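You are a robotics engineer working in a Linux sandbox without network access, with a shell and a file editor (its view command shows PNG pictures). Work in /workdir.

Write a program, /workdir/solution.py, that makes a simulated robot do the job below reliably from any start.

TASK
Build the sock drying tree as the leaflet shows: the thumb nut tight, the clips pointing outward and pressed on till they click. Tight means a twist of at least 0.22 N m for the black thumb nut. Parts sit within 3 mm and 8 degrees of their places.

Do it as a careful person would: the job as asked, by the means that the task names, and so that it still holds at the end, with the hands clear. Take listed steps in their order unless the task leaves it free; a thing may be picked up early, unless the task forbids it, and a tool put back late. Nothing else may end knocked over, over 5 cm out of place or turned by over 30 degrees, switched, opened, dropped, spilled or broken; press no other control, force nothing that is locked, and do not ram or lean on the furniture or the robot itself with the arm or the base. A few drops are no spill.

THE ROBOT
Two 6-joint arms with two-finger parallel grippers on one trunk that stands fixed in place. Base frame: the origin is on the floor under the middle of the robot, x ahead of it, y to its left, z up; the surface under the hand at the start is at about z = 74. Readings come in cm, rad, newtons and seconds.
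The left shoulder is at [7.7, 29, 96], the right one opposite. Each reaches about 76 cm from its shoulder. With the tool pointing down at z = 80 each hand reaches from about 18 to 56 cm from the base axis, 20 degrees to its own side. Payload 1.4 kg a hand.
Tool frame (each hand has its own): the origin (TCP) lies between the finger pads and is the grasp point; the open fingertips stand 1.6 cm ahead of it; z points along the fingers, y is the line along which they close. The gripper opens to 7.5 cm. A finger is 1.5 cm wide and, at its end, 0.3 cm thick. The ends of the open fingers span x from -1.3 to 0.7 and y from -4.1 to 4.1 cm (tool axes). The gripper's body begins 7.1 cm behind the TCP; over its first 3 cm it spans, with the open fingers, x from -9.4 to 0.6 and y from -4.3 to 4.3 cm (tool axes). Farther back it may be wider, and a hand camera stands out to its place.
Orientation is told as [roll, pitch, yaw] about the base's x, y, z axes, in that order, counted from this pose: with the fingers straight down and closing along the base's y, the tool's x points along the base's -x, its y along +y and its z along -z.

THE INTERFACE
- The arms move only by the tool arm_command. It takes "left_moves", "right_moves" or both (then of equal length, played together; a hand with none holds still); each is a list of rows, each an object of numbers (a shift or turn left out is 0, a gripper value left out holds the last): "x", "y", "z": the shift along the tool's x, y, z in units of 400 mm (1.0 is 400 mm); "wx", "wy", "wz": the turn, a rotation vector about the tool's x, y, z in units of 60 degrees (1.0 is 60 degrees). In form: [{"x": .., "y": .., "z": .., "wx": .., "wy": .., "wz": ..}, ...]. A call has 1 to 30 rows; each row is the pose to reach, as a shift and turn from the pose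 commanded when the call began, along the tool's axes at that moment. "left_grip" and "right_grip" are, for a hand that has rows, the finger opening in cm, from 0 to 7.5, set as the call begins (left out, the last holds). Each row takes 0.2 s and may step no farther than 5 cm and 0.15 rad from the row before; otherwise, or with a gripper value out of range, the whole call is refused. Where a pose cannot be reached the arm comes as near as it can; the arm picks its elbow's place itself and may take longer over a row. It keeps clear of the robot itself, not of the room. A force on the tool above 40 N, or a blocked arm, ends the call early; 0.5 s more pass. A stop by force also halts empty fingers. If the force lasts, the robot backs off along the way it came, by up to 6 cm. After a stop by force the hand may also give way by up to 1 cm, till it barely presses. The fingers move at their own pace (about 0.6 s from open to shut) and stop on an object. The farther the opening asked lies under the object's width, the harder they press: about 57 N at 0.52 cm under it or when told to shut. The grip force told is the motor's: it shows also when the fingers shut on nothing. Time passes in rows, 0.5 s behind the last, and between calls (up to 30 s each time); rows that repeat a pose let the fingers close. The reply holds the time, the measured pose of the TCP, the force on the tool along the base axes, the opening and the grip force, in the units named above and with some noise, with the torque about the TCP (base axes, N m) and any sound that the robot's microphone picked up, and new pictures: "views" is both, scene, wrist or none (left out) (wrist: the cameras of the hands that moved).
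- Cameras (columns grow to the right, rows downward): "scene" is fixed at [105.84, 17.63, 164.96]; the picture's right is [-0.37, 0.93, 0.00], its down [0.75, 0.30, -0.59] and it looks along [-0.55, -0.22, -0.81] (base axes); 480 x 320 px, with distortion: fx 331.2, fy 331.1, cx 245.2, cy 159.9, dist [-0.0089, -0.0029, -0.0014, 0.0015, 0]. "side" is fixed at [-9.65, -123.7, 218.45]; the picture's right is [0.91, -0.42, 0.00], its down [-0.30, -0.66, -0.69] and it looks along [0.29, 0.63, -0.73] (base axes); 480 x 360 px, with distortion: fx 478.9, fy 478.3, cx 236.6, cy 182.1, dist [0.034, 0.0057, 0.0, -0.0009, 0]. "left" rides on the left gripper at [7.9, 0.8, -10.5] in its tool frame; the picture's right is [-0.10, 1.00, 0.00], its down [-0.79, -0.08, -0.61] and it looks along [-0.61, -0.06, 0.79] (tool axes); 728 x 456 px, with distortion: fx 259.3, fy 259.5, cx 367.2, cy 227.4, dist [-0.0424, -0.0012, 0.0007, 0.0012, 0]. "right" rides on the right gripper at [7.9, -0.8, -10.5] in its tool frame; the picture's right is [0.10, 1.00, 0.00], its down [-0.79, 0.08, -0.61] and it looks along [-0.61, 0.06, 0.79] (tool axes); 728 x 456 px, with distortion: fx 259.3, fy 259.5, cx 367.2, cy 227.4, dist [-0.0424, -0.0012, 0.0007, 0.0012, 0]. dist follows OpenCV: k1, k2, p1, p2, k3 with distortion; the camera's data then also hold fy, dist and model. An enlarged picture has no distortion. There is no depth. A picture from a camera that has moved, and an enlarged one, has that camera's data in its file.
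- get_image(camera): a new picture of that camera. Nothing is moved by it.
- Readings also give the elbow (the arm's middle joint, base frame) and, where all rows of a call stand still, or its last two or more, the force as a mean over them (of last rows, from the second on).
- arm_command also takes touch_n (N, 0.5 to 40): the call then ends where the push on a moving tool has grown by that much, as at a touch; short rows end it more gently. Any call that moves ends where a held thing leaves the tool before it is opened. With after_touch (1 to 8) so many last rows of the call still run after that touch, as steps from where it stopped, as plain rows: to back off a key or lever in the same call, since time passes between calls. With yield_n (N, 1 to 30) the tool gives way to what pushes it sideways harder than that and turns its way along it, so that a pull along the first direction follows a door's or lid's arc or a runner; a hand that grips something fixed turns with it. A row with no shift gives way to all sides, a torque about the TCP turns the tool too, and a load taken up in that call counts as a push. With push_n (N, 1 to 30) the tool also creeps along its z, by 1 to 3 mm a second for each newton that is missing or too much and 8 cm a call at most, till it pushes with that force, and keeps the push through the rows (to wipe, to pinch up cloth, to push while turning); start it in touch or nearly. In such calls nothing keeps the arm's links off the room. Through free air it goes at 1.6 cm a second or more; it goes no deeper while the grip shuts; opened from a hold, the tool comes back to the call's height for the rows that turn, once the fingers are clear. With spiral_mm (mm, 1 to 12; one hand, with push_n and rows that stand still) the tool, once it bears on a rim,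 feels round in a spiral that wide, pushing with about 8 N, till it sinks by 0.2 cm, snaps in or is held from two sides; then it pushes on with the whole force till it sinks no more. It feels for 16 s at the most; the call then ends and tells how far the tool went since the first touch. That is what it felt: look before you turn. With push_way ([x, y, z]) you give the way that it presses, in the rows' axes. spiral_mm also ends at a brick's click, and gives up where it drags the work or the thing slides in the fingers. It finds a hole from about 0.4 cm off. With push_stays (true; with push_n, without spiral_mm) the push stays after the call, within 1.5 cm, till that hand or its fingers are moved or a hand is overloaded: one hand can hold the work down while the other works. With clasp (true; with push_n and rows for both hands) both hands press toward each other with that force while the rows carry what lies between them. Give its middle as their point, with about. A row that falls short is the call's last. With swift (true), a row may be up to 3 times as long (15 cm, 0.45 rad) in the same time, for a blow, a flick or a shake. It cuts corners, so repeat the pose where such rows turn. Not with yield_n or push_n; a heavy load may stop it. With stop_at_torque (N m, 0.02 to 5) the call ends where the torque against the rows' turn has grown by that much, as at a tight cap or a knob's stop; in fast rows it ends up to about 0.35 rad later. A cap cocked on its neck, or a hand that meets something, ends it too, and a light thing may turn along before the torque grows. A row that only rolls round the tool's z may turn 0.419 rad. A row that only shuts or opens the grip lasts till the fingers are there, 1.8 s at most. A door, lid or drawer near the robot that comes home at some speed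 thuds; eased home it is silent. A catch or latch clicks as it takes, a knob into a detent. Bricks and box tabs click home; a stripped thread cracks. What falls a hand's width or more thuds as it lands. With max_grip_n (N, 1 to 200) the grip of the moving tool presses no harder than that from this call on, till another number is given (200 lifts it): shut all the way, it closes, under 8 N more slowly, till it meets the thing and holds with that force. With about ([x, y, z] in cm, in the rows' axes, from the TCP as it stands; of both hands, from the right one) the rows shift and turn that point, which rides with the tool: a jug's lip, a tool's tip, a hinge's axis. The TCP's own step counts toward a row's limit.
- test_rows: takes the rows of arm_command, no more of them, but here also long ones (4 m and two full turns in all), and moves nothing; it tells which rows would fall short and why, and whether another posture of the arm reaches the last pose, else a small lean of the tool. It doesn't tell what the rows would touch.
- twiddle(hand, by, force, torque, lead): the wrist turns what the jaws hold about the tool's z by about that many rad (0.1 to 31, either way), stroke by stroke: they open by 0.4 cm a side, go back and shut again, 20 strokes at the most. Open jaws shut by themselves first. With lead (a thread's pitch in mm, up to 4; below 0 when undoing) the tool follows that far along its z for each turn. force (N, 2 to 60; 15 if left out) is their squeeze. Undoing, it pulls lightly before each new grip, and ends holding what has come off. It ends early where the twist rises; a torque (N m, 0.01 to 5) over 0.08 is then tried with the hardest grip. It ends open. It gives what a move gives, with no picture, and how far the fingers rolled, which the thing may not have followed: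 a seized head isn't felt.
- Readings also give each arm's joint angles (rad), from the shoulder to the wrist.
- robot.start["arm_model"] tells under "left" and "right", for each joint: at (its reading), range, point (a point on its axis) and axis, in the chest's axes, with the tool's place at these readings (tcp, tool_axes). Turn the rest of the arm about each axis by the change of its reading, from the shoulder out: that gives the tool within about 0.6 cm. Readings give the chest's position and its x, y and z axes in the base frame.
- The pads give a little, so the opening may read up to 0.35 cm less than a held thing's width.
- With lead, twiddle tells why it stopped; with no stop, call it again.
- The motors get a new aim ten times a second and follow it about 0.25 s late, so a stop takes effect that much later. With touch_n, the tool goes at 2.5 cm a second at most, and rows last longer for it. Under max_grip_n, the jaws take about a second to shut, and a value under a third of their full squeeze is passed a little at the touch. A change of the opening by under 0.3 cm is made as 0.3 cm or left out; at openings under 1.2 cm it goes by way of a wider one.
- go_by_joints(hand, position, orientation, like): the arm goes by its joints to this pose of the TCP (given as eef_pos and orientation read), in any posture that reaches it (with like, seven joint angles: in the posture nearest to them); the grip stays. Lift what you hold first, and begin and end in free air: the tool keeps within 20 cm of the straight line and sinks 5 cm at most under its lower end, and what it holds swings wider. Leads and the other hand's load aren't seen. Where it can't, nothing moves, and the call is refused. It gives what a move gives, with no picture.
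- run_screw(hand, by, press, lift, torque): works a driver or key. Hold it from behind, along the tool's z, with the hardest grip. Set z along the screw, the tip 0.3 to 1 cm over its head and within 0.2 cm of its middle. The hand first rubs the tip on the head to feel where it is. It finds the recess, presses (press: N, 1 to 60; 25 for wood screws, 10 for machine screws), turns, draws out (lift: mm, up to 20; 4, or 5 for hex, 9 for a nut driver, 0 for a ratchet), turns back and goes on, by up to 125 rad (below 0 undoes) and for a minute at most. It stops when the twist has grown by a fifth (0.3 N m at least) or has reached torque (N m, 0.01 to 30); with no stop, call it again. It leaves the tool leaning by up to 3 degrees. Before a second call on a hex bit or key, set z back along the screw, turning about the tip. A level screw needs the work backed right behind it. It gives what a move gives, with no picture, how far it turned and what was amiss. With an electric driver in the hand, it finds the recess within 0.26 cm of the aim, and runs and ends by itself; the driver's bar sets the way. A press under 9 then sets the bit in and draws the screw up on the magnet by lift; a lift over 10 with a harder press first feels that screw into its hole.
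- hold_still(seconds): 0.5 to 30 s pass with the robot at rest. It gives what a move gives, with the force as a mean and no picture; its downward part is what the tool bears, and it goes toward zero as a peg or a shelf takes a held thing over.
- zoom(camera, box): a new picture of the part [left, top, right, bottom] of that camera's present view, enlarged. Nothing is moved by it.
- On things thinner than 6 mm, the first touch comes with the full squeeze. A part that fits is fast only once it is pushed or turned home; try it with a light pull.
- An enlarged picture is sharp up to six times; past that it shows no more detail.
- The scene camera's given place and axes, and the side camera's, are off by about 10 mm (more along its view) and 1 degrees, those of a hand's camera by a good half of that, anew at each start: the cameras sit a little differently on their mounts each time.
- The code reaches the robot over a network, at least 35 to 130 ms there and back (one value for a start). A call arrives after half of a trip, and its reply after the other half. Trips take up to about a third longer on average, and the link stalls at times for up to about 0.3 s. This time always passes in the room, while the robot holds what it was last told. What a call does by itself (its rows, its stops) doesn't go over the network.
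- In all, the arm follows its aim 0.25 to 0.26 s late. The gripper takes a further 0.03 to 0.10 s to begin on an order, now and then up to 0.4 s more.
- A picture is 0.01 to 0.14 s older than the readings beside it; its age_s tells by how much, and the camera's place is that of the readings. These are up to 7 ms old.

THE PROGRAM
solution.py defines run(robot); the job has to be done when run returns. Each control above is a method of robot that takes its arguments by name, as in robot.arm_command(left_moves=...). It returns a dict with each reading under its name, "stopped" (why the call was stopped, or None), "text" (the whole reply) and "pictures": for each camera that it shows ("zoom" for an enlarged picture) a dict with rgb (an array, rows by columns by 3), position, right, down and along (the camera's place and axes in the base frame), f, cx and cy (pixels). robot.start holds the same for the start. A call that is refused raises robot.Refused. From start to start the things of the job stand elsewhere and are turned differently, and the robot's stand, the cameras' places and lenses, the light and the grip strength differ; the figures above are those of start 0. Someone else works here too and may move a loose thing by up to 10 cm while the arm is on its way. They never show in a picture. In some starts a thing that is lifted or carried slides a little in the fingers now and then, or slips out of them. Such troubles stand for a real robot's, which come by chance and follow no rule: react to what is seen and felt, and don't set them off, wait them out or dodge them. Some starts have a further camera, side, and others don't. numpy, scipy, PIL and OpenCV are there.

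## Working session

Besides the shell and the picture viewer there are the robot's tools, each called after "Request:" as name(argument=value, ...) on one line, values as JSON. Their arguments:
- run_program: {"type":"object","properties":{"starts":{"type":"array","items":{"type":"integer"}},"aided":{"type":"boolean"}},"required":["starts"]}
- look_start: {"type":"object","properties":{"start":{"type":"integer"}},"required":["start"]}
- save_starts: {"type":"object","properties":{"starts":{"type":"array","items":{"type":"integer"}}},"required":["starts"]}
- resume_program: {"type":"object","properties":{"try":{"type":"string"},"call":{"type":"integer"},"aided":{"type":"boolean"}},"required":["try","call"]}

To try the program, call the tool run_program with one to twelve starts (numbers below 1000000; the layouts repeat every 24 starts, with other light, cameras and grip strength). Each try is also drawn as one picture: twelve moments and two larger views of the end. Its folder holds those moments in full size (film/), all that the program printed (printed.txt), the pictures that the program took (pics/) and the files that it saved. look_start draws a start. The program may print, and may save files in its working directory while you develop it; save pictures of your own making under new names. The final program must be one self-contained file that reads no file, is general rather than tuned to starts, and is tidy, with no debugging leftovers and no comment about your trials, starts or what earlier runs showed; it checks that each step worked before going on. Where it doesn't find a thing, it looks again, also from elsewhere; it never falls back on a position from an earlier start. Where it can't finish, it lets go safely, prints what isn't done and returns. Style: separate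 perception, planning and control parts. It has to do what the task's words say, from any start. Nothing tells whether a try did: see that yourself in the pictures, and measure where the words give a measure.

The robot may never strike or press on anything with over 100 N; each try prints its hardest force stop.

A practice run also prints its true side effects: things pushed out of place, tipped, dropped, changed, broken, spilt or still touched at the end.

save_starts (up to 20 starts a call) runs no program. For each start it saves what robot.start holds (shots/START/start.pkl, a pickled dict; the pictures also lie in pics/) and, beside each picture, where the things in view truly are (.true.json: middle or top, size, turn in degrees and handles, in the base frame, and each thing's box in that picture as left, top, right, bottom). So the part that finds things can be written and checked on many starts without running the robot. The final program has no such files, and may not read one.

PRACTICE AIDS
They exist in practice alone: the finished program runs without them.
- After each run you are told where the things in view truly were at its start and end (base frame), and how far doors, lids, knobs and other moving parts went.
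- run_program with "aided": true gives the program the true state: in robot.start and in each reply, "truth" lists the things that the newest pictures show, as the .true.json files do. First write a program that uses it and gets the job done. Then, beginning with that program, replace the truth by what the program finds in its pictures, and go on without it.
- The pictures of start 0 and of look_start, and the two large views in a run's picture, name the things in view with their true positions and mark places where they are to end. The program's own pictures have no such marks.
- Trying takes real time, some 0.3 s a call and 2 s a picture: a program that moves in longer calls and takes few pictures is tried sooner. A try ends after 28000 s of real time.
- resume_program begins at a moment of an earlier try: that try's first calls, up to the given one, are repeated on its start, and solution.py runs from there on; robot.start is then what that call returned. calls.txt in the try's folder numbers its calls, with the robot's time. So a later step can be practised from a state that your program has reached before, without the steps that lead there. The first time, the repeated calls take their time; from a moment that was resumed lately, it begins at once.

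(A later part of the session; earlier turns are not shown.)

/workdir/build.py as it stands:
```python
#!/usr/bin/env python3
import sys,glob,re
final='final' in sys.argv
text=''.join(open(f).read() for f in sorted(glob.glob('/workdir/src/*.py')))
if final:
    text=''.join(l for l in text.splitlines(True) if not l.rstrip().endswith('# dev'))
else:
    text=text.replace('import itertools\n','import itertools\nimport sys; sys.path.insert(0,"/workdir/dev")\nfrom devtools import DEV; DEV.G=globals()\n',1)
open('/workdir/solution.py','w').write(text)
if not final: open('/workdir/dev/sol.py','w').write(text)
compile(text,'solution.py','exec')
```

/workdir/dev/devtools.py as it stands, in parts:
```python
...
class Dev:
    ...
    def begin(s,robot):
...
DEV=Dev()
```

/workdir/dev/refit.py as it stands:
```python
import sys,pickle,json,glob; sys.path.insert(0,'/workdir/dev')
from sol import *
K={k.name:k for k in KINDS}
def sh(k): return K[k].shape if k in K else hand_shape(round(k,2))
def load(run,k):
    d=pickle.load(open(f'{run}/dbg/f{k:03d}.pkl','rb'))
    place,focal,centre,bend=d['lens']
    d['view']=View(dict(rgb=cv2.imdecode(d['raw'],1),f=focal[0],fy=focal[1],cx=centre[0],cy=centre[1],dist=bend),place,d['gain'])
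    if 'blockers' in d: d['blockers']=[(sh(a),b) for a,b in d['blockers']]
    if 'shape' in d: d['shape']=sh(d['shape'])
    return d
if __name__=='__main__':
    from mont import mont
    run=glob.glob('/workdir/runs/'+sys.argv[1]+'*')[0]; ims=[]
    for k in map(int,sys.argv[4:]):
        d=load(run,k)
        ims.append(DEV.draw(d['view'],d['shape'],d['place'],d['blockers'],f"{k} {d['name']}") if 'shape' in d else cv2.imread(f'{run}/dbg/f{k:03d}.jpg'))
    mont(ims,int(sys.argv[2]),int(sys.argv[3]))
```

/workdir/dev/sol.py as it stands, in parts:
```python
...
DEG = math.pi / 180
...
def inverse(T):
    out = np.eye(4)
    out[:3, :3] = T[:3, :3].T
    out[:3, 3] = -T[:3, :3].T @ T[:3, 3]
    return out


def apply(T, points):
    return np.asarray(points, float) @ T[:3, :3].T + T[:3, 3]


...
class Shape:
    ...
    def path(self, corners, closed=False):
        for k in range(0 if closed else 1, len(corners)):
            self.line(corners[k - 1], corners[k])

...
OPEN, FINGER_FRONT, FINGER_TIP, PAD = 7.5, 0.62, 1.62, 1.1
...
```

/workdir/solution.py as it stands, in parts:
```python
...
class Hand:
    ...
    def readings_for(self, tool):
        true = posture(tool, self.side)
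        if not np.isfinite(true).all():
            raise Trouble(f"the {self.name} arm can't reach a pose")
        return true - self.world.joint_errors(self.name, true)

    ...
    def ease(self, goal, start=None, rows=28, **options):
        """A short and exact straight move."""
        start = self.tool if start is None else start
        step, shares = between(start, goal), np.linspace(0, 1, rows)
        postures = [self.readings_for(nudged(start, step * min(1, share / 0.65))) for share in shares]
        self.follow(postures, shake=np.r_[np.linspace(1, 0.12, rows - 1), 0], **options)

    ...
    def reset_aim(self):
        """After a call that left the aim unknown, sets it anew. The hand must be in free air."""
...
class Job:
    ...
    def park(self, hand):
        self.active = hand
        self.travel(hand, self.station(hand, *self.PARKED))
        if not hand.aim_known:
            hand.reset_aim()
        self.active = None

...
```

View /workdir/v.png

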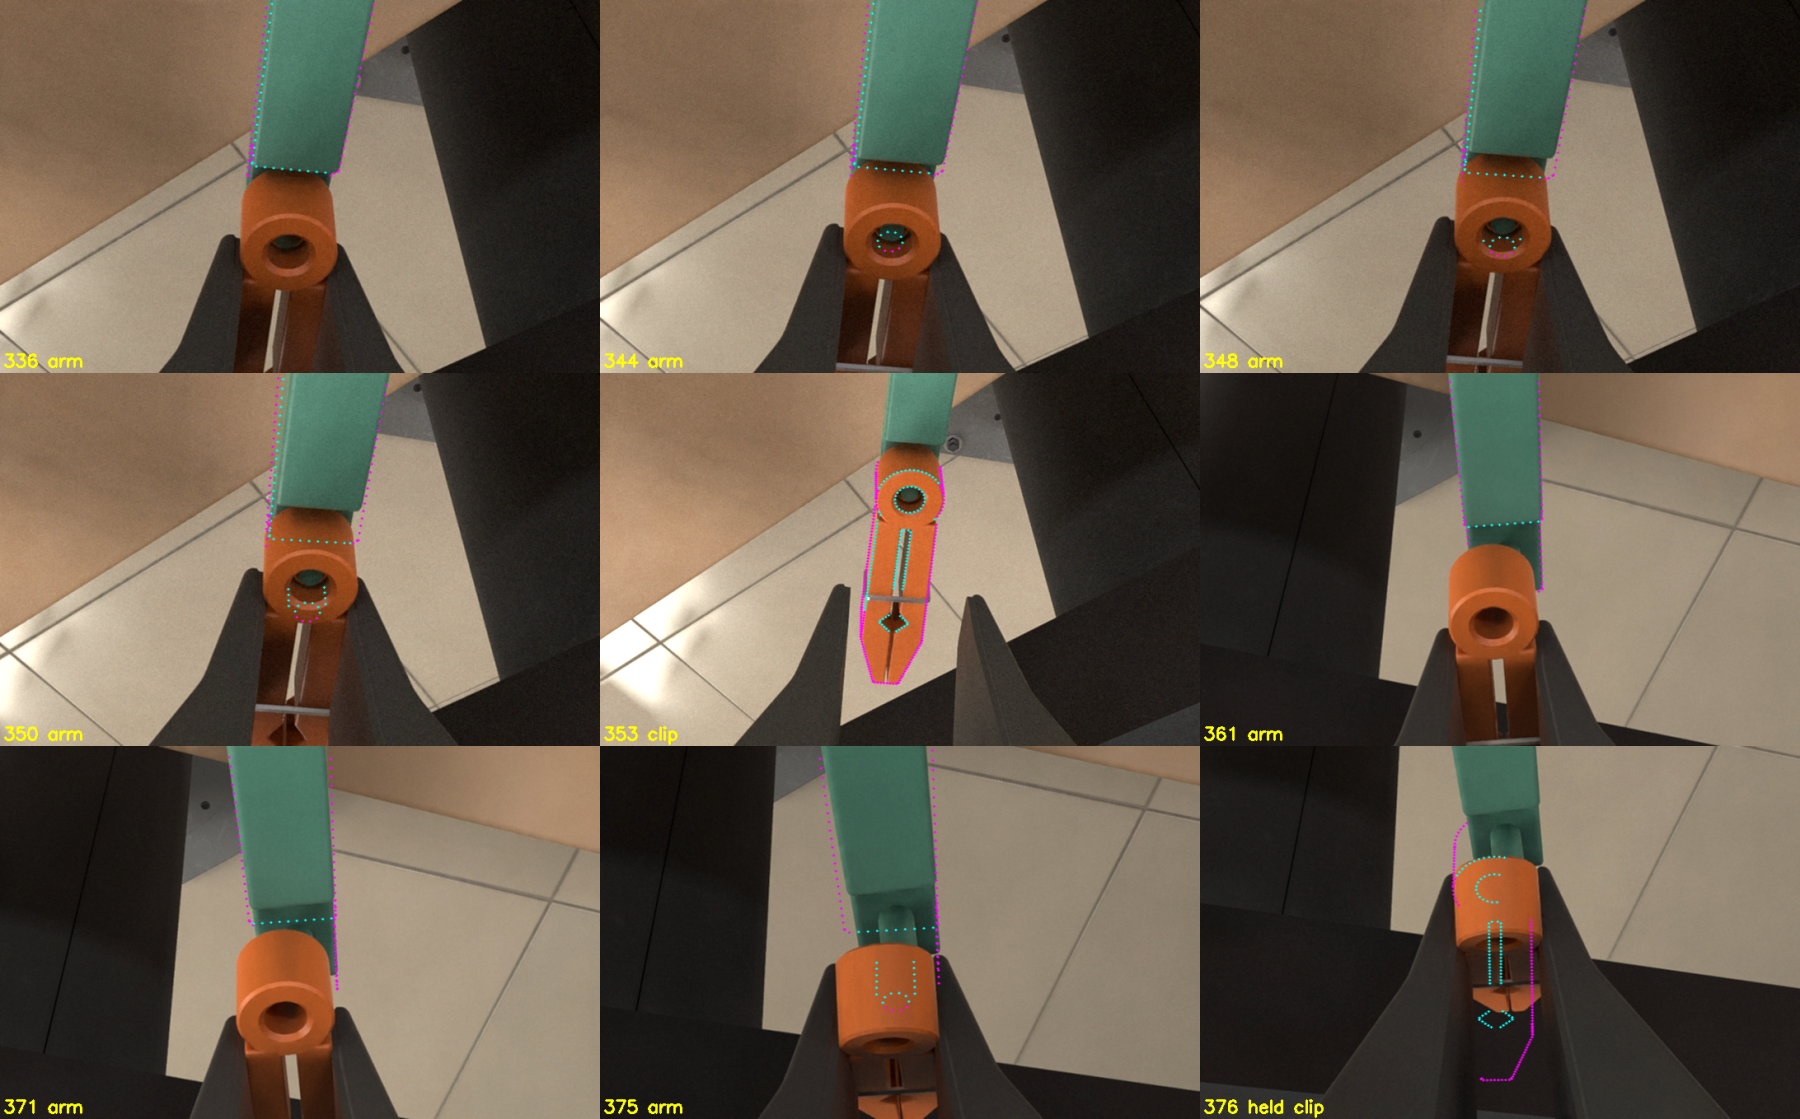

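```bash
cd /workdir && grep -h 'BAD' runs/019_start0/dbg/log.txt runs/017_start*/dbg/log.txt | cut -c1-150 | head -40; cat > /tmp/t.py <<'E'
import sys,re; sys.path.insert(0,'/workdir/dev')
from refit import *
for run in sorted(glob.glob('/workdir/runs/017*')):
    n=0
    for l in open(run+'/dbg/log.txt'):
        m=re.match(r' *\d+ fit (\d+) held (swung )?drip collar OK',l)
        if not m: continue
        n+=1
        if n>5: continue
        d=load(run,int(m[1])); T=inverse(d['place'])@d['blockers'][0][1]; p=apply(T,(0,0,PAD))
        print(m[1],m[2],'pad r %.2f z %.2f'%(math.hypot(*p[:2]),p[2]),'roll %.1f'%(T[2,1]/DEG),l.split('OK')[1][:40])
E
python3 /tmp/t.py; grep -h -A6 '## slide' runs/017_start*/dbg/log.txt | grep slide | cut -c1-150
```

```text
 490 fit 253 hub BAD seen 0.0 out 0.00 det 0.00 col 0.00 at [35.83 -3.08 86.05] yaw -35.9 tilt 0.6 d [ 0.75  0.15 -0.02] [ 0.02 -0.09  0.8 ]
 493 fit 255 hub BAD seen 0.0 out 0.00 det 0.00 col 0.00 at [35.81 -3.11 86.08] yaw -36.7 tilt 0.4 d [ 0.5  -0.14  0.29] [-0.47  0.07  0.02]
 496 fit 257 hub BAD seen 0.0 out 0.00 det 0.00 col 0.00 at [35.79 -3.08 86.07] yaw -36.0 tilt 0.6 d [0.31 0.1  0.14] [-0.   -0.06  0.71]
 504 fit 262 new clip BAD seen 17.4 out 0.27 det 0.26 col 0.29 at [ 49.39 -25.45  74.06] yaw 81.5 tilt 0.1 d [-4.36 -6.74  0.64] [-0.04 -0.07 -4.21]
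 505 fit 263 new clip BAD seen 11.7 out 0.49 det 0.49 col 0.40 at [ 35.29 -36.15  73.96] yaw 74.9 tilt 0.1 d [ -4.58 -23.94  -0.41] [ 0.06 -0.05  5.12
 506 fit 264 new clip BAD seen 7.5 out 0.20 det 0.37 col 0.35 at [ 50.88 -42.58  73.91] yaw 105.5 tilt 0.1 d [ 13.65 -32.97  -0.87] [ 0.09  0.   20.55
 517 fit 268 new clip BAD seen 5.9 out 0.59 det 0.57 col 0.39 at [ 63.41 -28.99  72.89] yaw 112.3 tilt 1.1 d [ 26.84 -60.34 -11.08] [0.83 0.76 2.1 ]
 518 fit 269 new clip BAD seen 7.8 out 0.48 det 0.44 col 0.60 at [ 57.8  -20.88  73.48] yaw -71.0 tilt 0.4 d [-57.45 230.53  -5.23] [  0.38  -0.49 178
 527 fit 273 new clip BAD seen 15.0 out 0.42 det 0.34 col 0.52 at [ 65.34 -41.87  73.88] yaw -112.6 tilt 0.1 d [19.83  8.78 -1.2 ] [ -0.01  -0.13 143.
 541 fit 278 hub BAD seen 0.0 out 0.00 det 0.00 col 0.00 at [35.79 -3.08 86.05] yaw -36.7 tilt 0.2 d [ 0.14  0.21 -0.11] [-0.09  0.1  -0.2 ]
 544 fit 280 hub BAD seen 0.0 out 0.00 det 0.00 col 0.00 at [35.82 -3.13 86.04] yaw -37.0 tilt 0.1 d [ 0.5  -0.31 -0.2 ] [ 0.07 -0.15 -0.54]
 547 fit 282 hub BAD seen 0.0 out 0.00 det 0.00 col 0.00 at [35.8  -3.09 86.06] yaw -35.2 tilt 0.0 d [ 0.24  0.13 -0.01] [ 0.04 -0.01  1.3 ]
 582 fit 299 hub BAD seen 0.0 out 0.00 det 0.00 col 0.00 at [35.81 -3.11 86.03] yaw -37.0 tilt 0.3 d [ 0.05  0.06 -0.5 ] [-0.05  0.17 -0.53]
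  36 fit 28 new drip collar BAD seen 84.4 out 0.18 det 0.26 col 0.55 at [ 16.24 -63.99  73.4 ] yaw -0.0 tilt 0.3 d [ -3.43 -16.82  -5.95] [ 0.34 -0.08
  62 fit 47 new thumb nut BAD seen 17.8 out 0.36 det 0.34 col 0.21 at [ 42.41 -71.79  73.68] yaw -0.1 tilt 0.2 d [-51.58   6.82  -3.21] [ 0.16 -0.07 -
  73 fit 56 new thumb nut BAD seen 18.1 out 0.51 det 0.43 col 0.05 at [51.85 60.33 74.03] yaw -0.0 tilt 0.0 d [ 2.48 11.62  0.26] [ 0.03  0.02 -0.02]
  78 fit 60 new stand BAD seen 57.6 out 0.26 det 0.21 col 0.63 at [20.78 33.97 79.39] yaw -1.5 tilt 4.8 d [ 23.84 128.6   53.87] [ 4.55  1.45 -1.5 ]
  80 fit 62 new drip collar BAD seen 86.6 out 0.22 det 0.24 col 0.24 at [ 20.96 -19.61  73.99] yaw 0.0 tilt 0.0 d [ -5.81 -14.73  -0.09] [-0.02 -0.   
  81 fit 63 new drip collar BAD seen 85.2 out 0.32 det 0.28 col 0.37 at [17.72 28.92 73.39] yaw 0.1 tilt 0.5 d [-0.88 -3.38 -6.05] [-0.49  0.11  0.07]
  83 fit 65 new thumb nut BAD seen 17.2 out 0.45 det 0.41 col 0.68 at [41.26 90.22 74.11] yaw 0.1 tilt 0.1 d [ 67.25 335.77   1.1 ] [ 0.05 -0.01  0.1 
 119 fit 85 new clip BAD seen 28.3 out 0.32 det 0.23 col 0.40 at [ 55.82 -19.39  73.99] yaw 134.4 tilt 0.0 d [-7.05  1.5  -0.13] [ 0.01 -0.01 -3.44]
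 147 fit 95 new thumb nut BAD seen 18.3 out 0.42 det 0.44 col 0.02 at [28.09 14.3  73.98] yaw 0.0 tilt 0.0 d [-0.    0.99 -0.2 ] [-0.03 -0.04  0.  ]
 270 fit 147 held drip collar BAD seen 70.6 out 0.37 det 0.42 col 0.96 at [35.89 -3.27 86.42] yaw 89.2 tilt 5.0 d [ 2.82 -0.44 11.22] [-3.32 -8.    0.
 310 fit 173 new clip BAD seen 21.1 out 0.37 det 0.39 col 0.42 at [ 47.38 -23.3   74.05] yaw -72.6 tilt 0.0 d [-27.39  21.98   0.51] [   0.02   -0.06 
  10 fit 5 new drip collar BAD seen 87.2 out 0.42 det 0.33 col 1.00 at [ 44.05 -39.52  72.21] yaw -3.8 tilt 1.3 d [ 17.02 -31.   -17.89] [ 1.24  0.27 
  29 fit 22 new drip collar BAD seen 87.4 out 0.45 det 0.37 col 1.00 at [ 42.52 -37.33  72.92] yaw -1.0 tilt 1.1 d [  3.17 -16.94 -10.77] [ 1.08  0.3 
  36 fit 28 thumb nut BAD seen 17.7 out 0.58 det 0.60 col 0.43 at [34.96 -2.98 73.74] yaw 2.9 tilt 0.3 d [ 0.63 -0.18 -2.71] [ 0.34 -0.02  0.38]
  68 fit 52 new thumb nut BAD seen 17.7 out 0.20 det 0.15 col 0.51 at [ 44.91 -60.57  73.97] yaw 0.0 tilt 0.0 d [58.48 17.64 -0.27] [ 0.02 -0.    0.04
  69 fit 53 new thumb nut BAD seen 17.8 out 0.08 det 0.20 col 0.01 at [ 44.56 -63.06  73.96] yaw 0.0 tilt 0.1 d [ 0.17 -5.3  -0.4 ] [0.01 0.07 0.01]
  83 fit 65 new drip collar BAD seen 41.2 out 0.09 det 0.05 col 0.04 at [30.5  11.65 74.  ] yaw -0.0 tilt 0.0 d [ 0.49  0.41 -0.02] [-0.03  0.02 -0.02
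  94 fit 74 new thumb nut BAD seen 17.4 out 0.39 det 0.34 col 0.20 at [ 31.08 -63.13  74.  ] yaw 0.0 tilt 0.0 d [0.58 0.35 0.03] [-0.  0.  0.]
 168 fit 104 new clip BAD seen 16.0 out 0.31 det 0.34 col 0.47 at [ 29.11 -33.12  74.01] yaw -99.7 tilt 0.0 d [ 9.81 12.76  0.14] [ -0.05   0.02 179.6
 220 fit 118 held drip collar BAD seen 72.4 out 0.42 det 0.34 col 0.90 at [ 41.95 -35.55  77.87] yaw 1.0 tilt 5.8 d [ 2.32 -0.72  7.36] [-4.31 -4.01  
 224 fit 121 new clip BAD seen 31.1 out 0.26 det 0.31 col 0.29 at [49.28 25.37 74.25] yaw -100.1 tilt 0.3 d [ 3.76 13.46  2.51] [   0.19    0.35 -175.
 251 fit 135 held drip collar BAD seen 74.0 out 0.44 det 0.44 col 0.96 at [36.18 -2.08 91.04] yaw 76.7 tilt 8.8 d [ 2.69 -0.79  8.27] [-6.49 -7.25  2.
123 None pad r 5.95 z 0.91 roll -0.4  seen 68.8 out 0.74 det 0.59 col 0.98 at
124 swung  pad r 5.95 z 0.85 roll -0.7  seen 67.6 out 0.63 det 0.57 col 0.98 at
126 None pad r 5.94 z 0.95 roll -0.4  seen 69.6 out 0.79 det 0.56 col 0.98 at
127 swung  pad r 5.89 z 0.67 roll -1.6  seen 66.4 out 0.61 det 0.51 col 0.98 at
131 None pad r 5.84 z 1.28 roll -0.9  seen 74.0 out 0.86 det 0.89 col 0.92 at
119 swung  pad r 5.86 z 1.01 roll -0.4  seen 72.6 out 0.72 det 0.53 col 0.99 at
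122 None pad r 5.81 z 1.08 roll -0.2  seen 71.6 out 0.86 det 0.89 col 0.90 at
126 None pad r 5.82 z 1.13 roll -0.1  seen 71.8 out 0.82 det 0.86 col 0.89 at
127 swung  pad r 5.84 z 1.16 roll 0.1  seen 71.8 out 0.83 det 0.87 col 0.90 at
129 None pad r 5.82 z 1.14 roll -0.3  seen 71.8 out 0.82 det 0.89 col 0.98 at
 214 ## slide [45.12 -6.19 74.06] tilt 0.132 way [-9.52  3.19 -0.  ] [-4.  -1.7 -6.1]
 215 ## slide [35.67 -2.78 74.21] tilt 0.727 way [-0.07 -0.22 -0.  ] [ 5.7 -1.4 -8.7]
 200 ## slide [34.79  9.85 74.06] tilt 0.061 way [  0.81 -12.85  -0.  ] [ 0.8  0.4 -4.8]
 201 ## slide [34.78 -3.8  74.33] tilt 1.195 way [ 0.82  0.8  -0.  ] [  1.2  -0.1 -17. ]
 202 ## slide [36.68 -2.24 74.19] tilt 0.29 way [-1.08 -0.76 -0.  ] [-3.  -3.9 -0.9]
 203 ## slide [34.98 -3.32 74.33] tilt 0.606 way [ 0.62  0.32 -0.  ] [  3.9   0.3 -16.3]
```

```bash
cd /workdir && ./build.py && cat >> solution.py <<'E'

def run(robot):
    robot=DEV.begin(robot); job=Job(robot); L,R=job.hands
    for h in job.hands: job.park(h)
    goal=L.tool
    def probe(tag):
        out=[]
        for k in range(2):
            L.ease(goal,start=goal,learn=0); out.append((L.q-L.readings_for(goal))*1000)
        print(tag,np.mean(out,0).round(1),flush=True)
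    probe('base')
    # hold the left aim off by its friction, so that a reset shows
    for k in range(3): R.reset_aim(); L.ease(goal,start=goal,learn=0)
    probe('after 3 go_by_joints')
    for k in range(3): robot.hold_still(seconds=0.5); L.ease(goal,start=goal,learn=0)
    probe('after 3 hold_still')
    for k in range(3):
        s=(-1)**k
        r=robot.arm_command(right_moves=[dict(wz=s*0.14*(j+1)) for j in range(4)],stop_at_torque=0.02); print(r['stopped'])
        if not r['stopped']:
            r=robot.arm_command(right_moves=[dict(x=s*0.1*(j+1)) for j in range(2)],touch_n=0.5); print(r['stopped'])
        L.ease(goal,start=goal,learn=0)
    probe('after 3 stops')
    print([k for k in r.keys()])
    print(robot.test_rows(left_moves=[dict(x=0)])['text'])
E
```

```text
(no output)
```

Request:
run_program(starts=[0])

```text
start 0: the program ran to its end; ended at 124 s after 32 calls; force stops 0; side effects: none; picture: runs/023_start0/film.png
truly, at the start (base frame, cm): drying tree stand middle [45.0, -7.0, 83.1], turned -90.0 degrees; drip collar middle [51.2, -53.8, 75.5], turned -176.0 degrees; yellow hub middle [39.9, 33.2, 76.1], turned -117.0 degrees; green arm middle [30.8, -4.1, 74.7], turned 66.0 degrees; green arm middle [41.1, 4.9, 74.7], turned 12.0 degrees; green arm middle [52.6, 18.7, 74.7], turned -106.0 degrees; green arm middle [67.5, 37.4, 74.7], turned -11.0 degrees; green arm middle [30.8, 13.9, 74.7], turned -54.0 degrees; green arm middle [63.2, 15.4, 74.7], turned 98.0 degrees; blue clamp collar middle [59.6, 29.8, 75.2], turned 164.0 degrees; orange sock clip middle [34.7, -23.9, 74.6], turned -8.0 degrees; orange sock clip middle [54.8, 8.5, 74.6], turned 67.0 degrees; orange sock clip middle [49.5, -24.5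, 74.6], turned 10.0 degrees; orange sock clip middle [56.0, -18.6, 74.6], turned -17.0 degrees; orange sock clip middle [62.3, -43.8, 74.6], turned -9.0 degrees; orange sock clip middle [63.1, -15.4, 74.6], turned 75.0 degrees
truly, at the end (base frame, cm): drying tree stand middle [45.0, -7.0, 83.1], turned -90.0 degrees; drip collar middle [51.2, -53.8, 75.5], turned -176.0 degrees; yellow hub middle [39.9, 33.2, 76.1], turned -117.0 degrees; green arm middle [30.8, -4.1, 74.7], turned 66.0 degrees; green arm middle [41.1, 4.9, 74.7], turned 12.0 degrees; green arm middle [52.6, 18.7, 74.7], turned -106.0 degrees; green arm middle [67.5, 37.4, 74.7], turned -11.0 degrees; green arm middle [30.8, 13.9, 74.7], turned -54.0 degrees; green arm middle [63.2, 15.4, 74.7], turned 98.0 degrees; blue clamp collar middle [59.6, 29.8, 75.2], turned 164.0 degrees; orange sock clip middle [34.7, -23.9, 74.6], turned -8.0 degrees; orange sock clip middle [54.8, 8.5, 74.6], turned 67.0 degrees; orange sock clip middle [49.5, -24.5, 74.6], turned 10.0 degrees; orange sock clip middle [56.0, -18.6, 74.6], turned -17.0 degrees; orange sock clip middle [62.3, -43.8, 74.6], turned -9.0 degrees; orange sock clip middle [63.1, -15.4, 74.6], turned 75.0 degrees
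base [ 0.9 -1.8  2.8 -0.6  0.6 -3.1]
after 3 go_by_joints [ 2.1 -0.9  0.9 -0.1 -0.9 -3.3]
after 3 hold_still [ 1.8 -0.4  2.3  0.5 -0.2 -4.2]
None
stopped in row 1 (right hand): the force on the tool changed by as much as was asked; the commanded pose now lies on the row's line, as far along as the tool got
None
stopped in row 1 (right hand): the force on the tool changed by as much as was asked; the commanded pose now lies on the row's line, as far along as the tool got
None
stopped in row 1 (right hand): the force on the tool changed by as much as was asked; the commanded pose now lies on the row's line, as far along as the tool got
after 3 stops [ 4.8  5.4  4.5  7.   1.2 -7.1]
['stopped', 'text', 'clock', 'left_eef_pos', 'left_orientation', 'left_force', 'left_torque', 'left_grip_width', 'left_finger_force', 'left_joint angles', 'left_elbow', 'right_eef_pos', 'right_orientation', 'right_force', 'right_torque', 'right_grip_width', 'right_finger_force', 'right_joint angles', 'right_elbow', "right joints allow a turn about the tool's z of", 'chest position', 'chest axes', 'stopped in row 1 (right hand)', 'pictures']
every row is in reach
```

```bash
cd /workdir && wc -l src/*.py && cat src/j_job.py
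```

```text
   113 src/a_geom.py
   106 src/b_shape.py
   180 src/c_parts.py
   109 src/d_robot.py
   333 src/e_vision.py
   128 src/f_world.py
   191 src/g_eyes.py
   328 src/h_plan.py
   165 src/i_hand.py
   365 src/j_job.py
  2018 total
# ======================================================================================
# The job
# ======================================================================================

class Job:
    PARKED = (35, 22, 100, 0, 10)                                                   # bearing, radius, height, yaw, pitch
    SURVEY = ((-25, 20, 98, 30, 0), (-25, 34, 98, 60, 10), (-22, 42, 105, 5, 28), (20, 34, 98, -60, 10),
              (0, 34, 98, 30, 10), (0, 34, 98, 60, 10), (20, 41, 102, 30, 20))
    SITE = np.array([35.6, 3.0, TABLE])                                             # where the hands reach all of the tree
    NUDGED = ((0.7, 0.7, 0), np.array([0, 0, 8]) * DEG)
    PLAY = ((0.03, 0.03, 0.01), np.array([0.3, 0.3, 2.5]) * DEG)
    STAND_LIFT, STAND_PULL = 13.0, 5.0
    NUT_TORQUE = 0.32
    MOST_TROUBLES = 25

    def __init__(self, robot):
        start = robot.start
        self.world = World({name: inverse(Hand.read_tool(start, name)) @ camera_pose(start["pictures"][name]) for name in SIDES})
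        self.hands = [Hand(robot, self.world, name) for name in SIDES]
        self.eyes, self.planner = Eyes(robot, self.world), Planner(self.world, self.hands)
        self.active = None              # the hand that is not parked
        self.hexagon_known = False

    # ---- getting about

    @staticmethod
    def station(hand, bearing, radius, height, yaw, pitch):
        """A pose given from the hand's shoulder, with angles in degrees that count outward."""
        position = shoulder(hand.side) * (1, 1, 0) + radius * heading(hand.side * bearing * DEG) + height * UP
        return tool_pose(position, hand.side * (bearing + yaw) * DEG, pitch * DEG)

    def travel(self, hand, tool, opening=None):
        if self.active not in (None, hand):
            self.park(self.active)
        self.active = hand
        if opening is not None and opening > hand.opening:
            hand.opening = opening
        way = self.planner.route(hand, hand.readings_for(tool))
        if way is None and opening is not None and hand.width < opening - 0.5:
            hand.opening = hand.width
            self.travel(hand, tool)
            hand.grip(opening)
        elif way is None:
            raise Trouble(f"the {hand.name} hand found no free way")
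        else:
            hand.travel(way, opening)

    def park(self, hand):
        self.active = hand
        self.travel(hand, self.station(hand, *self.PARKED))
        if not hand.aim_known:
            hand.reset_aim()
        self.active = None

    # ---- looking

    def survey(self):
        shots = []
        for hand in self.hands:
            self.park(hand)
        for hand in self.hands:
            for k, station in enumerate(self.SURVEY):
                self.travel(hand, self.station(hand, *station), OPEN)
                picture = self.eyes.wide_picture(hand)
                shots.append((hand, hand.q, picture))
                self.eyes.gains[hand.name] = colour_gain([shot[2] for shot in shots if shot[0] is hand])
                if k == 0:
                    self.eyes.sight_fingers(hand)
                    hand.grip(2.5)
                    self.eyes.sight_fingers(hand)
                    hand.grip(OPEN)
                self.eyes.glance(hand, picture, again=3)
        self.eyes.map_table(shots)
        DEV.world(self)  # dev

    def search(self, kind):
        """The loose parts of a kind; if none is known, looks over the table till one shows."""
        for hand, station in itertools.product(self.hands, self.SURVEY):
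            if self.world.loose(kind):
                break
            self.travel(hand, self.station(hand, *station), OPEN)
            self.eyes.glance(hand)
        if not self.world.loose(kind):
            raise Trouble(f"no {kind.name} is to be seen")
        return self.world.loose(kind)

    def measure_hexagon(self):
        """Turns the stand's frame so that it has the flats of the hexagon where the hub has those of its bore."""
        stand, yaws, scores = self.world.mounted(STAND)[0], np.arange(60) * DEG, 0
        for hand, tool in self.planner.lookouts(apply(stand.place, (POST_TOP + 2) * UP), [self.active or self.hands[0]])[:3]:
            self.travel(hand, tool, OPEN)
            if self.eyes.sight(hand, stand, moved=self.NUDGED):
                scores = scores + self.eyes.hex_scores(hand, stand, yaws)
        if np.ptp(scores) == 0:
            raise Trouble("the stand's hexagon did not show")
        DEV.log("hexagon", np.argmax(scores), np.round(scores[::3], 1))  # dev
        stand.place = stand.place @ upright((0, 0, 0), yaws[np.argmax(scores)] - yaw_of(stand.place))
        self.hexagon_known = True

    # ---- handling

    def grasp(self, pick):
        """Shuts the hand on a loose thing, after a fresh look at it and at what lies round it."""
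        hand, thing, grasp, kind = pick.hand, pick.thing, pick.grasp, pick.thing.kind
        DEV.log("grasp", kind.name, hand.name, thing.middle, "cost", pick.cost, "pitch", 180 - tilt_of(grasp.tool) / DEG, "skew", grasp.skew / DEG)  # dev
        self.travel(hand, shifted(thing.place @ grasp.tool, grasp.rise * UP), grasp.opening)
        self.eyes.glance(hand)
        if thing not in self.world.things or not self.eyes.sight(hand, thing, moved=self.NUDGED):
            if thing in self.world.things:
                self.world.things.remove(thing)
            raise Trouble(f"the {kind.name} is not where it was seen")
        goal = thing.place @ grasp.tool
        if not self.planner.still_free(pick):
            raise Trouble(f"the way to the {kind.name} is no longer free")
        if apart(hand.tool[:3, 3], goal[:3, 3]) > 0.3:
            hand.glide(shifted(goal, grasp.rise * UP))
        hand.glide(shifted(goal, 0.8 * UP))
        hand.settle(goal, (0, 0, PAD), 0.12, 2)
        miss = apply(inverse(goal), hand.tool[:3, 3]) * (1, 0, 1)
        hand.grip(0)
        DEV.log("gripped", hand.width, "of", grasp.width)  # dev
        if not -0.4 < hand.width - grasp.width < 0.3 or hand.width < 0.4 * grasp.width - 0.02:
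            hand.grip(grasp.opening)
            self.world.doubt(thing, *self.NUDGED)
            raise Trouble(f"the fingers did not close well on the {kind.name}")
        self.world.things.remove(thing)
        place = shifted(inverse(grasp.closed), -miss)
        hand.held = Held(kind, grasp.width, place, place)

    def take(self, pick):
        self.grasp(pick)
        pick.hand.glide(shifted(pick.hand.tool, pick.grasp.rise * UP), pace=0.8)
        self.check_load(pick.hand)

    def check_load(self, hand):
        if not self.eyes.sight_held(hand):
            raise Trouble(f"the {hand.held.kind.name} doesn't show in the {hand.name} hand")

    def let_go(self, hand, opening, rise, seat=None):
        """Opens the fingers, draws them up, and returns the thing that they held."""
        thing = self.world.add(hand.held.kind, seat.place if seat else hand.load, (0.15, 0.15, 0.1), np.array([1, 1, 3]) * DEG, seat)
        hand.held = None
        hand.grip(opening)
        hand.glide(shifted(hand.tool, rise * UP))
        return thing

    def put_down(self, hand):
        """Lays the held part on the table, where it can be taken for mounting."""
        held, kind = hand.held, hand.held.kind
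        grasp, ghost = Grasp.of(held), Thing(kind, hand.load, None)
        for _ in range(3):
            place = self.planner.resting_place(ghost, [Pick(hand, ghost, grasp, 0)], self.planner.mountings(kind))[1]
            if place is None:
                break
            DEV.log("put down", kind.name, apply(place, kind.middle), yaw_of(place) / DEG)  # dev
            self.travel(hand, shifted(place @ inverse(held.place), grasp.rise * UP))
            self.eyes.glance(hand)
            self.check_load(hand)
            if distances(apply(place, kind.probes), self.planner.obstacles(hand)).min() > 1.5:
                hand.glide(shifted(place @ inverse(held.place), 0.8 * UP))
                hand.ease(place @ inverse(held.place), rows=16, force=-1.0 * UP)
                return self.look_after(hand, self.let_go(hand, grasp.opening, grasp.rise))
        raise Trouble(f"there is no room to lay the {kind.name} down")

    def look_after(self, hand, thing):
        """Measures a thing that has just been left on the table."""
        self.world.things.remove(thing)
        thing = self.world.add(thing.kind, upright((*thing.place[:2, 3], TABLE), yaw_of(thing.place)), (0.3, 0.3, 0.01), np.array([0.05, 0.05, 4]) * DEG)
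        self.eyes.sight(hand, thing, moved=self.NUDGED)

    # ---- the stand

    def set_up_stand(self):
        """One step towards having the stand at its site: clears a part out of its way, or slides it there."""
        stand, planner = self.search(STAND)[0], self.planner
        if planner.site is None:
            planner.site = upright(self.SITE * (1, math.copysign(1, self.search(NUT)[0].middle[1]), 1))
        if apart(stand.middle, planner.site[:3, 3]) < 1.2:
            planner.site, stand.mounted = None, True
            return
        hindering = [thing for thing in self.world.loose() if thing is not stand and planner.in_the_way(thing)]
        picks = [pick for thing in hindering if (pick := planner.staging(thing, planner.mountings(thing.kind)))]
        if picks:
            pick = min(picks, key=lambda each: each.cost)
            self.take(pick)
            self.put_down(pick.hand)
        else:
            self.slide_stand(stand)

    def slide_stand(self, stand):
        """The stand is too heavy to lift, so the hand takes most of its weight and slides it."""
        pick, goal = self.planner.drag(stand)
        if pick is None:
            raise Trouble("neither hand can slide the stand")
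        hand = pick.hand
        self.grasp(pick)
        start, end = hand.tool, goal @ pick.grasp.tool
        hand.glide(start, force=self.STAND_LIFT / 2 * UP)
        for attempt in range(4):
            way = (goal[:3, 3] - hand.load[:3, 3]) * (1, 1, 0)
            DEV.log("slide", hand.load[:3, 3], "tilt", tilt_of(hand.load) / DEG, "way", way, hand.force)  # dev
            if norm(way) < 0.5:
                break
            end = shifted(end, way * (attempt > 0))
            hand.glide(end, pace=0.6, start=start, force=self.STAND_LIFT * UP + self.STAND_PULL * way / norm(way))
            start = end
        level = upright((*hand.load[:2, 3], TABLE), yaw_of(hand.load)) @ pick.grasp.tool
        hand.glide(level, start=level, force=self.STAND_LIFT / 2 * UP)
        hand.glide(level, start=level, learn=0)
        self.look_after(hand, self.let_go(hand, OPEN, pick.grasp.rise))

    # ---- mounting

    def advance(self, kind):
        """Mounts a part of this kind, or else lays one where it can be taken for that."""
        if kind is HUB and not self.hexagon_known:
            self.measure_hexagon()
        things, mountings = self.search(kind), self.planner.mountings(kind)
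        pick = self.planner.direct(things, mountings)
        if pick:
            self.take(pick)
            return self.mount(pick.hand)
        picks = [pick for thing in things if (pick := self.planner.staging(thing, mountings))]
        if not picks:
            raise Trouble(f"no hand can bring the {kind.name} to its place")
        pick = min(picks, key=lambda each: each.cost)
        self.take(pick)
        self.put_down(pick.hand)

    @staticmethod
    def over(hand, seat, height):
        """The tool pose that holds the part so high over its seat."""
        return shifted(seat.place, height * seat.place[:3, 2]) @ inverse(hand.held.place)

    @staticmethod
    def offset(hand, seat):
        """Where the foot of the held part's bore is, seen from its seat."""
        return apply(inverse(seat.place), hand.load[:3, 3])

    def align_sight(self, hand, seat, gate):
        """Measures the held part and what it is to go on, round the place where they meet."""
        focus = apply(seat.place, [(x, y, z) for x in (-2, 2) for y in (-2, 2) for z in (max(gate - 5, 0), gate)])
        if seat.anchor.kind is not STAND:
            self.world.doubt(seat.anchor, *self.PLAY)
        seen = self.eyes.sight(hand, seat.anchor, focus=None if seat.anchor.kind is STAND else focus)
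        self.check_load(hand)
        DEV.log("offset", self.offset(hand, seat), "gate", gate, between(seat.place, hand.load)[3:] / DEG, seen)  # dev

    def mount(self, hand):
        kind, world, planner = hand.held.kind, self.world, self.planner
        seat, strain = planner.best_seat(hand, world.free_seats(kind), Grasp.of(hand.held), planner.tree_obstacles(hand, kind))
        if seat is None:
            raise Trouble(f"the {kind.name} can't be mounted as it is held")
        DEV.log("mount", kind.name, hand.name, seat.place[:3, 3], yaw_of(seat.place) / DEG, "strain", strain)  # dev
        self.travel(hand, planner.viewpoint(hand, self.eyes, self.over(hand, seat, seat.gates[0] + 2), seat.anchor))
        if seat.anchor.kind is not STAND:
            world.doubt(seat.anchor, *self.PLAY)
        if not self.eyes.sight(hand, seat.anchor, moved=self.NUDGED):
            raise Trouble(f"the {seat.anchor.kind.name} is not where it was seen")
        self.check_load(hand)
        self.travel(hand, self.over(hand, seat, seat.gates[0] + 1.2))
        {NUT: self.screw_on, CLIP: self.press_on}.get(kind, self.slide_on)(hand, seat)

    def line_up(self, hand, seat, gate, aside=0.0):
        """Brings the bore just over what it has to find, and returns the tool pose that it aimed for."""
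        hand.glide(self.over(hand, seat, gate + 0.8), pace=0.4)
        hand.settle(shifted(self.over(hand, seat, gate + 0.5), aside), hand.held.place[:3, 3], 0.1, 2)
        self.align_sight(hand, seat, gate)
        return shifted(self.over(hand, seat, gate + 0.5), aside)

    def pass_gate(self, hand, seat, gate):
        aside = np.zeros(3)
        for attempt in range(8):
            start = self.line_up(hand, seat, gate, aside)
            hand.ease(shifted(start, -1.4 * UP), start, learn=0)
            self.align_sight(hand, seat, gate)
            excess = self.offset(hand, seat)[2] - gate
            if excess < -0.45:
                return
            ray = hand.load[:3, 3] - self.eyes.lens(hand).eye
            aside = ray * (1, 1, 0) * np.clip(excess, -0.25, 0.25) / ray[2] + 0.1 * (attempt > 1) * heading(2.4 * attempt)
            DEV.log("stuck", excess, aside)  # dev
        raise Trouble(f"the {hand.held.kind.name} doesn't go on")

    def slide_on(self, hand, seat):
        kind = hand.held.kind
        for gate in seat.gates:
            self.pass_gate(hand, seat, gate)
        if self.offset(hand, seat)[2] > 1.5:
            hand.glide(self.over(hand, seat, 0.8), pace=0.3, learn=0)
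        for force in (1.5, 3.0, 5.0):
            hand.ease(self.over(hand, seat, 0), force=-force * UP)
            self.align_sight(hand, seat, 0)
            if self.offset(hand, seat)[2] < 0.25:
                return self.confirm(hand, self.let_go(hand, hand.held.width + self.planner.RELEASE, 3.5, seat))
        raise Trouble(f"the {kind.name} doesn't go all the way down")

    def screw_on(self, hand, seat):
        exec(open("/workdir/dev/exp.py").read(), dict(globals(), self=self, hand=hand, seat=seat))

    def press_on(self, hand, seat):
        gate = seat.gates[0]
        start = self.line_up(hand, seat, gate)
        hand.ease(shifted(start, -1.2 * UP), start, learn=0)
        self.align_sight(hand, seat, gate)
        for force in (4, 8, 12, 16, 20, 24, 28, 32):
            hand.glide(self.over(hand, seat, 0), start=self.over(hand, seat, 0), force=-force * UP)
            self.align_sight(hand, seat, 0)
            if "click" in hand.report:
                break
        hand.glide(self.over(hand, seat, 0), start=self.over(hand, seat, 0), force=-2.0 * UP)
        self.confirm(hand, self.let_go(hand, hand.held.width + self.planner.RELEASE, 3.5, seat))

    def confirm(self, hand, thing):
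        """Checks that a part that has just been let go of is on its seat."""
        seen = self.eyes.sight(hand, thing.seat.anchor), self.eyes.sight(hand, thing, moved=((0.3, 0.3, 0.3), np.array([5, 5, 8]) * DEG))
        miss = between(thing.seat.place, thing.place)
        DEV.log("confirm", thing.kind.name, seen, miss[:3] * 10, miss[3:] / DEG)  # dev

    # ---- the whole

    def recover(self):
        """Gets the working hand clear and empty."""
        hand = self.active
        if hand is None:
            return
        if hand.held and hand.width < 0.4 * hand.held.width:
            hand.held = None
        hand.glide(self.planner.way_out(hand), learn=0)
        if not hand.aim_known:
            hand.reset_aim()
        if hand.held:
            self.put_down(hand)

    def next_step(self):
        if self.world.table is None:
            return self.survey
        if not self.world.mounted(STAND):
            return self.set_up_stand
        return next((partial(self.advance, kind) for kind in MOUNTS if len(self.world.mounted(kind)) < kind.count), None)

    def build(self):
        troubles = 0
        while (step := self.next_step()) and troubles < self.MOST_TROUBLES:
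            DEV.checkpoint(self)  # dev
            try:
                step()
            except Trouble as trouble:
                print(f"Trying again: {trouble}.")
                DEV.trouble(self, trouble)  # dev
                troubles += 1
                self.recover()
        for hand in self.hands:
            self.park(hand)
        DEV.world(self)  # dev


def run(robot):
    robot = DEV.begin(robot)  # dev
    job = Job(robot)
    DEV.restore(job)  # dev
    with DEV.guard():  # dev
        job.build()  # dev
    return  # dev
    job.build()
```

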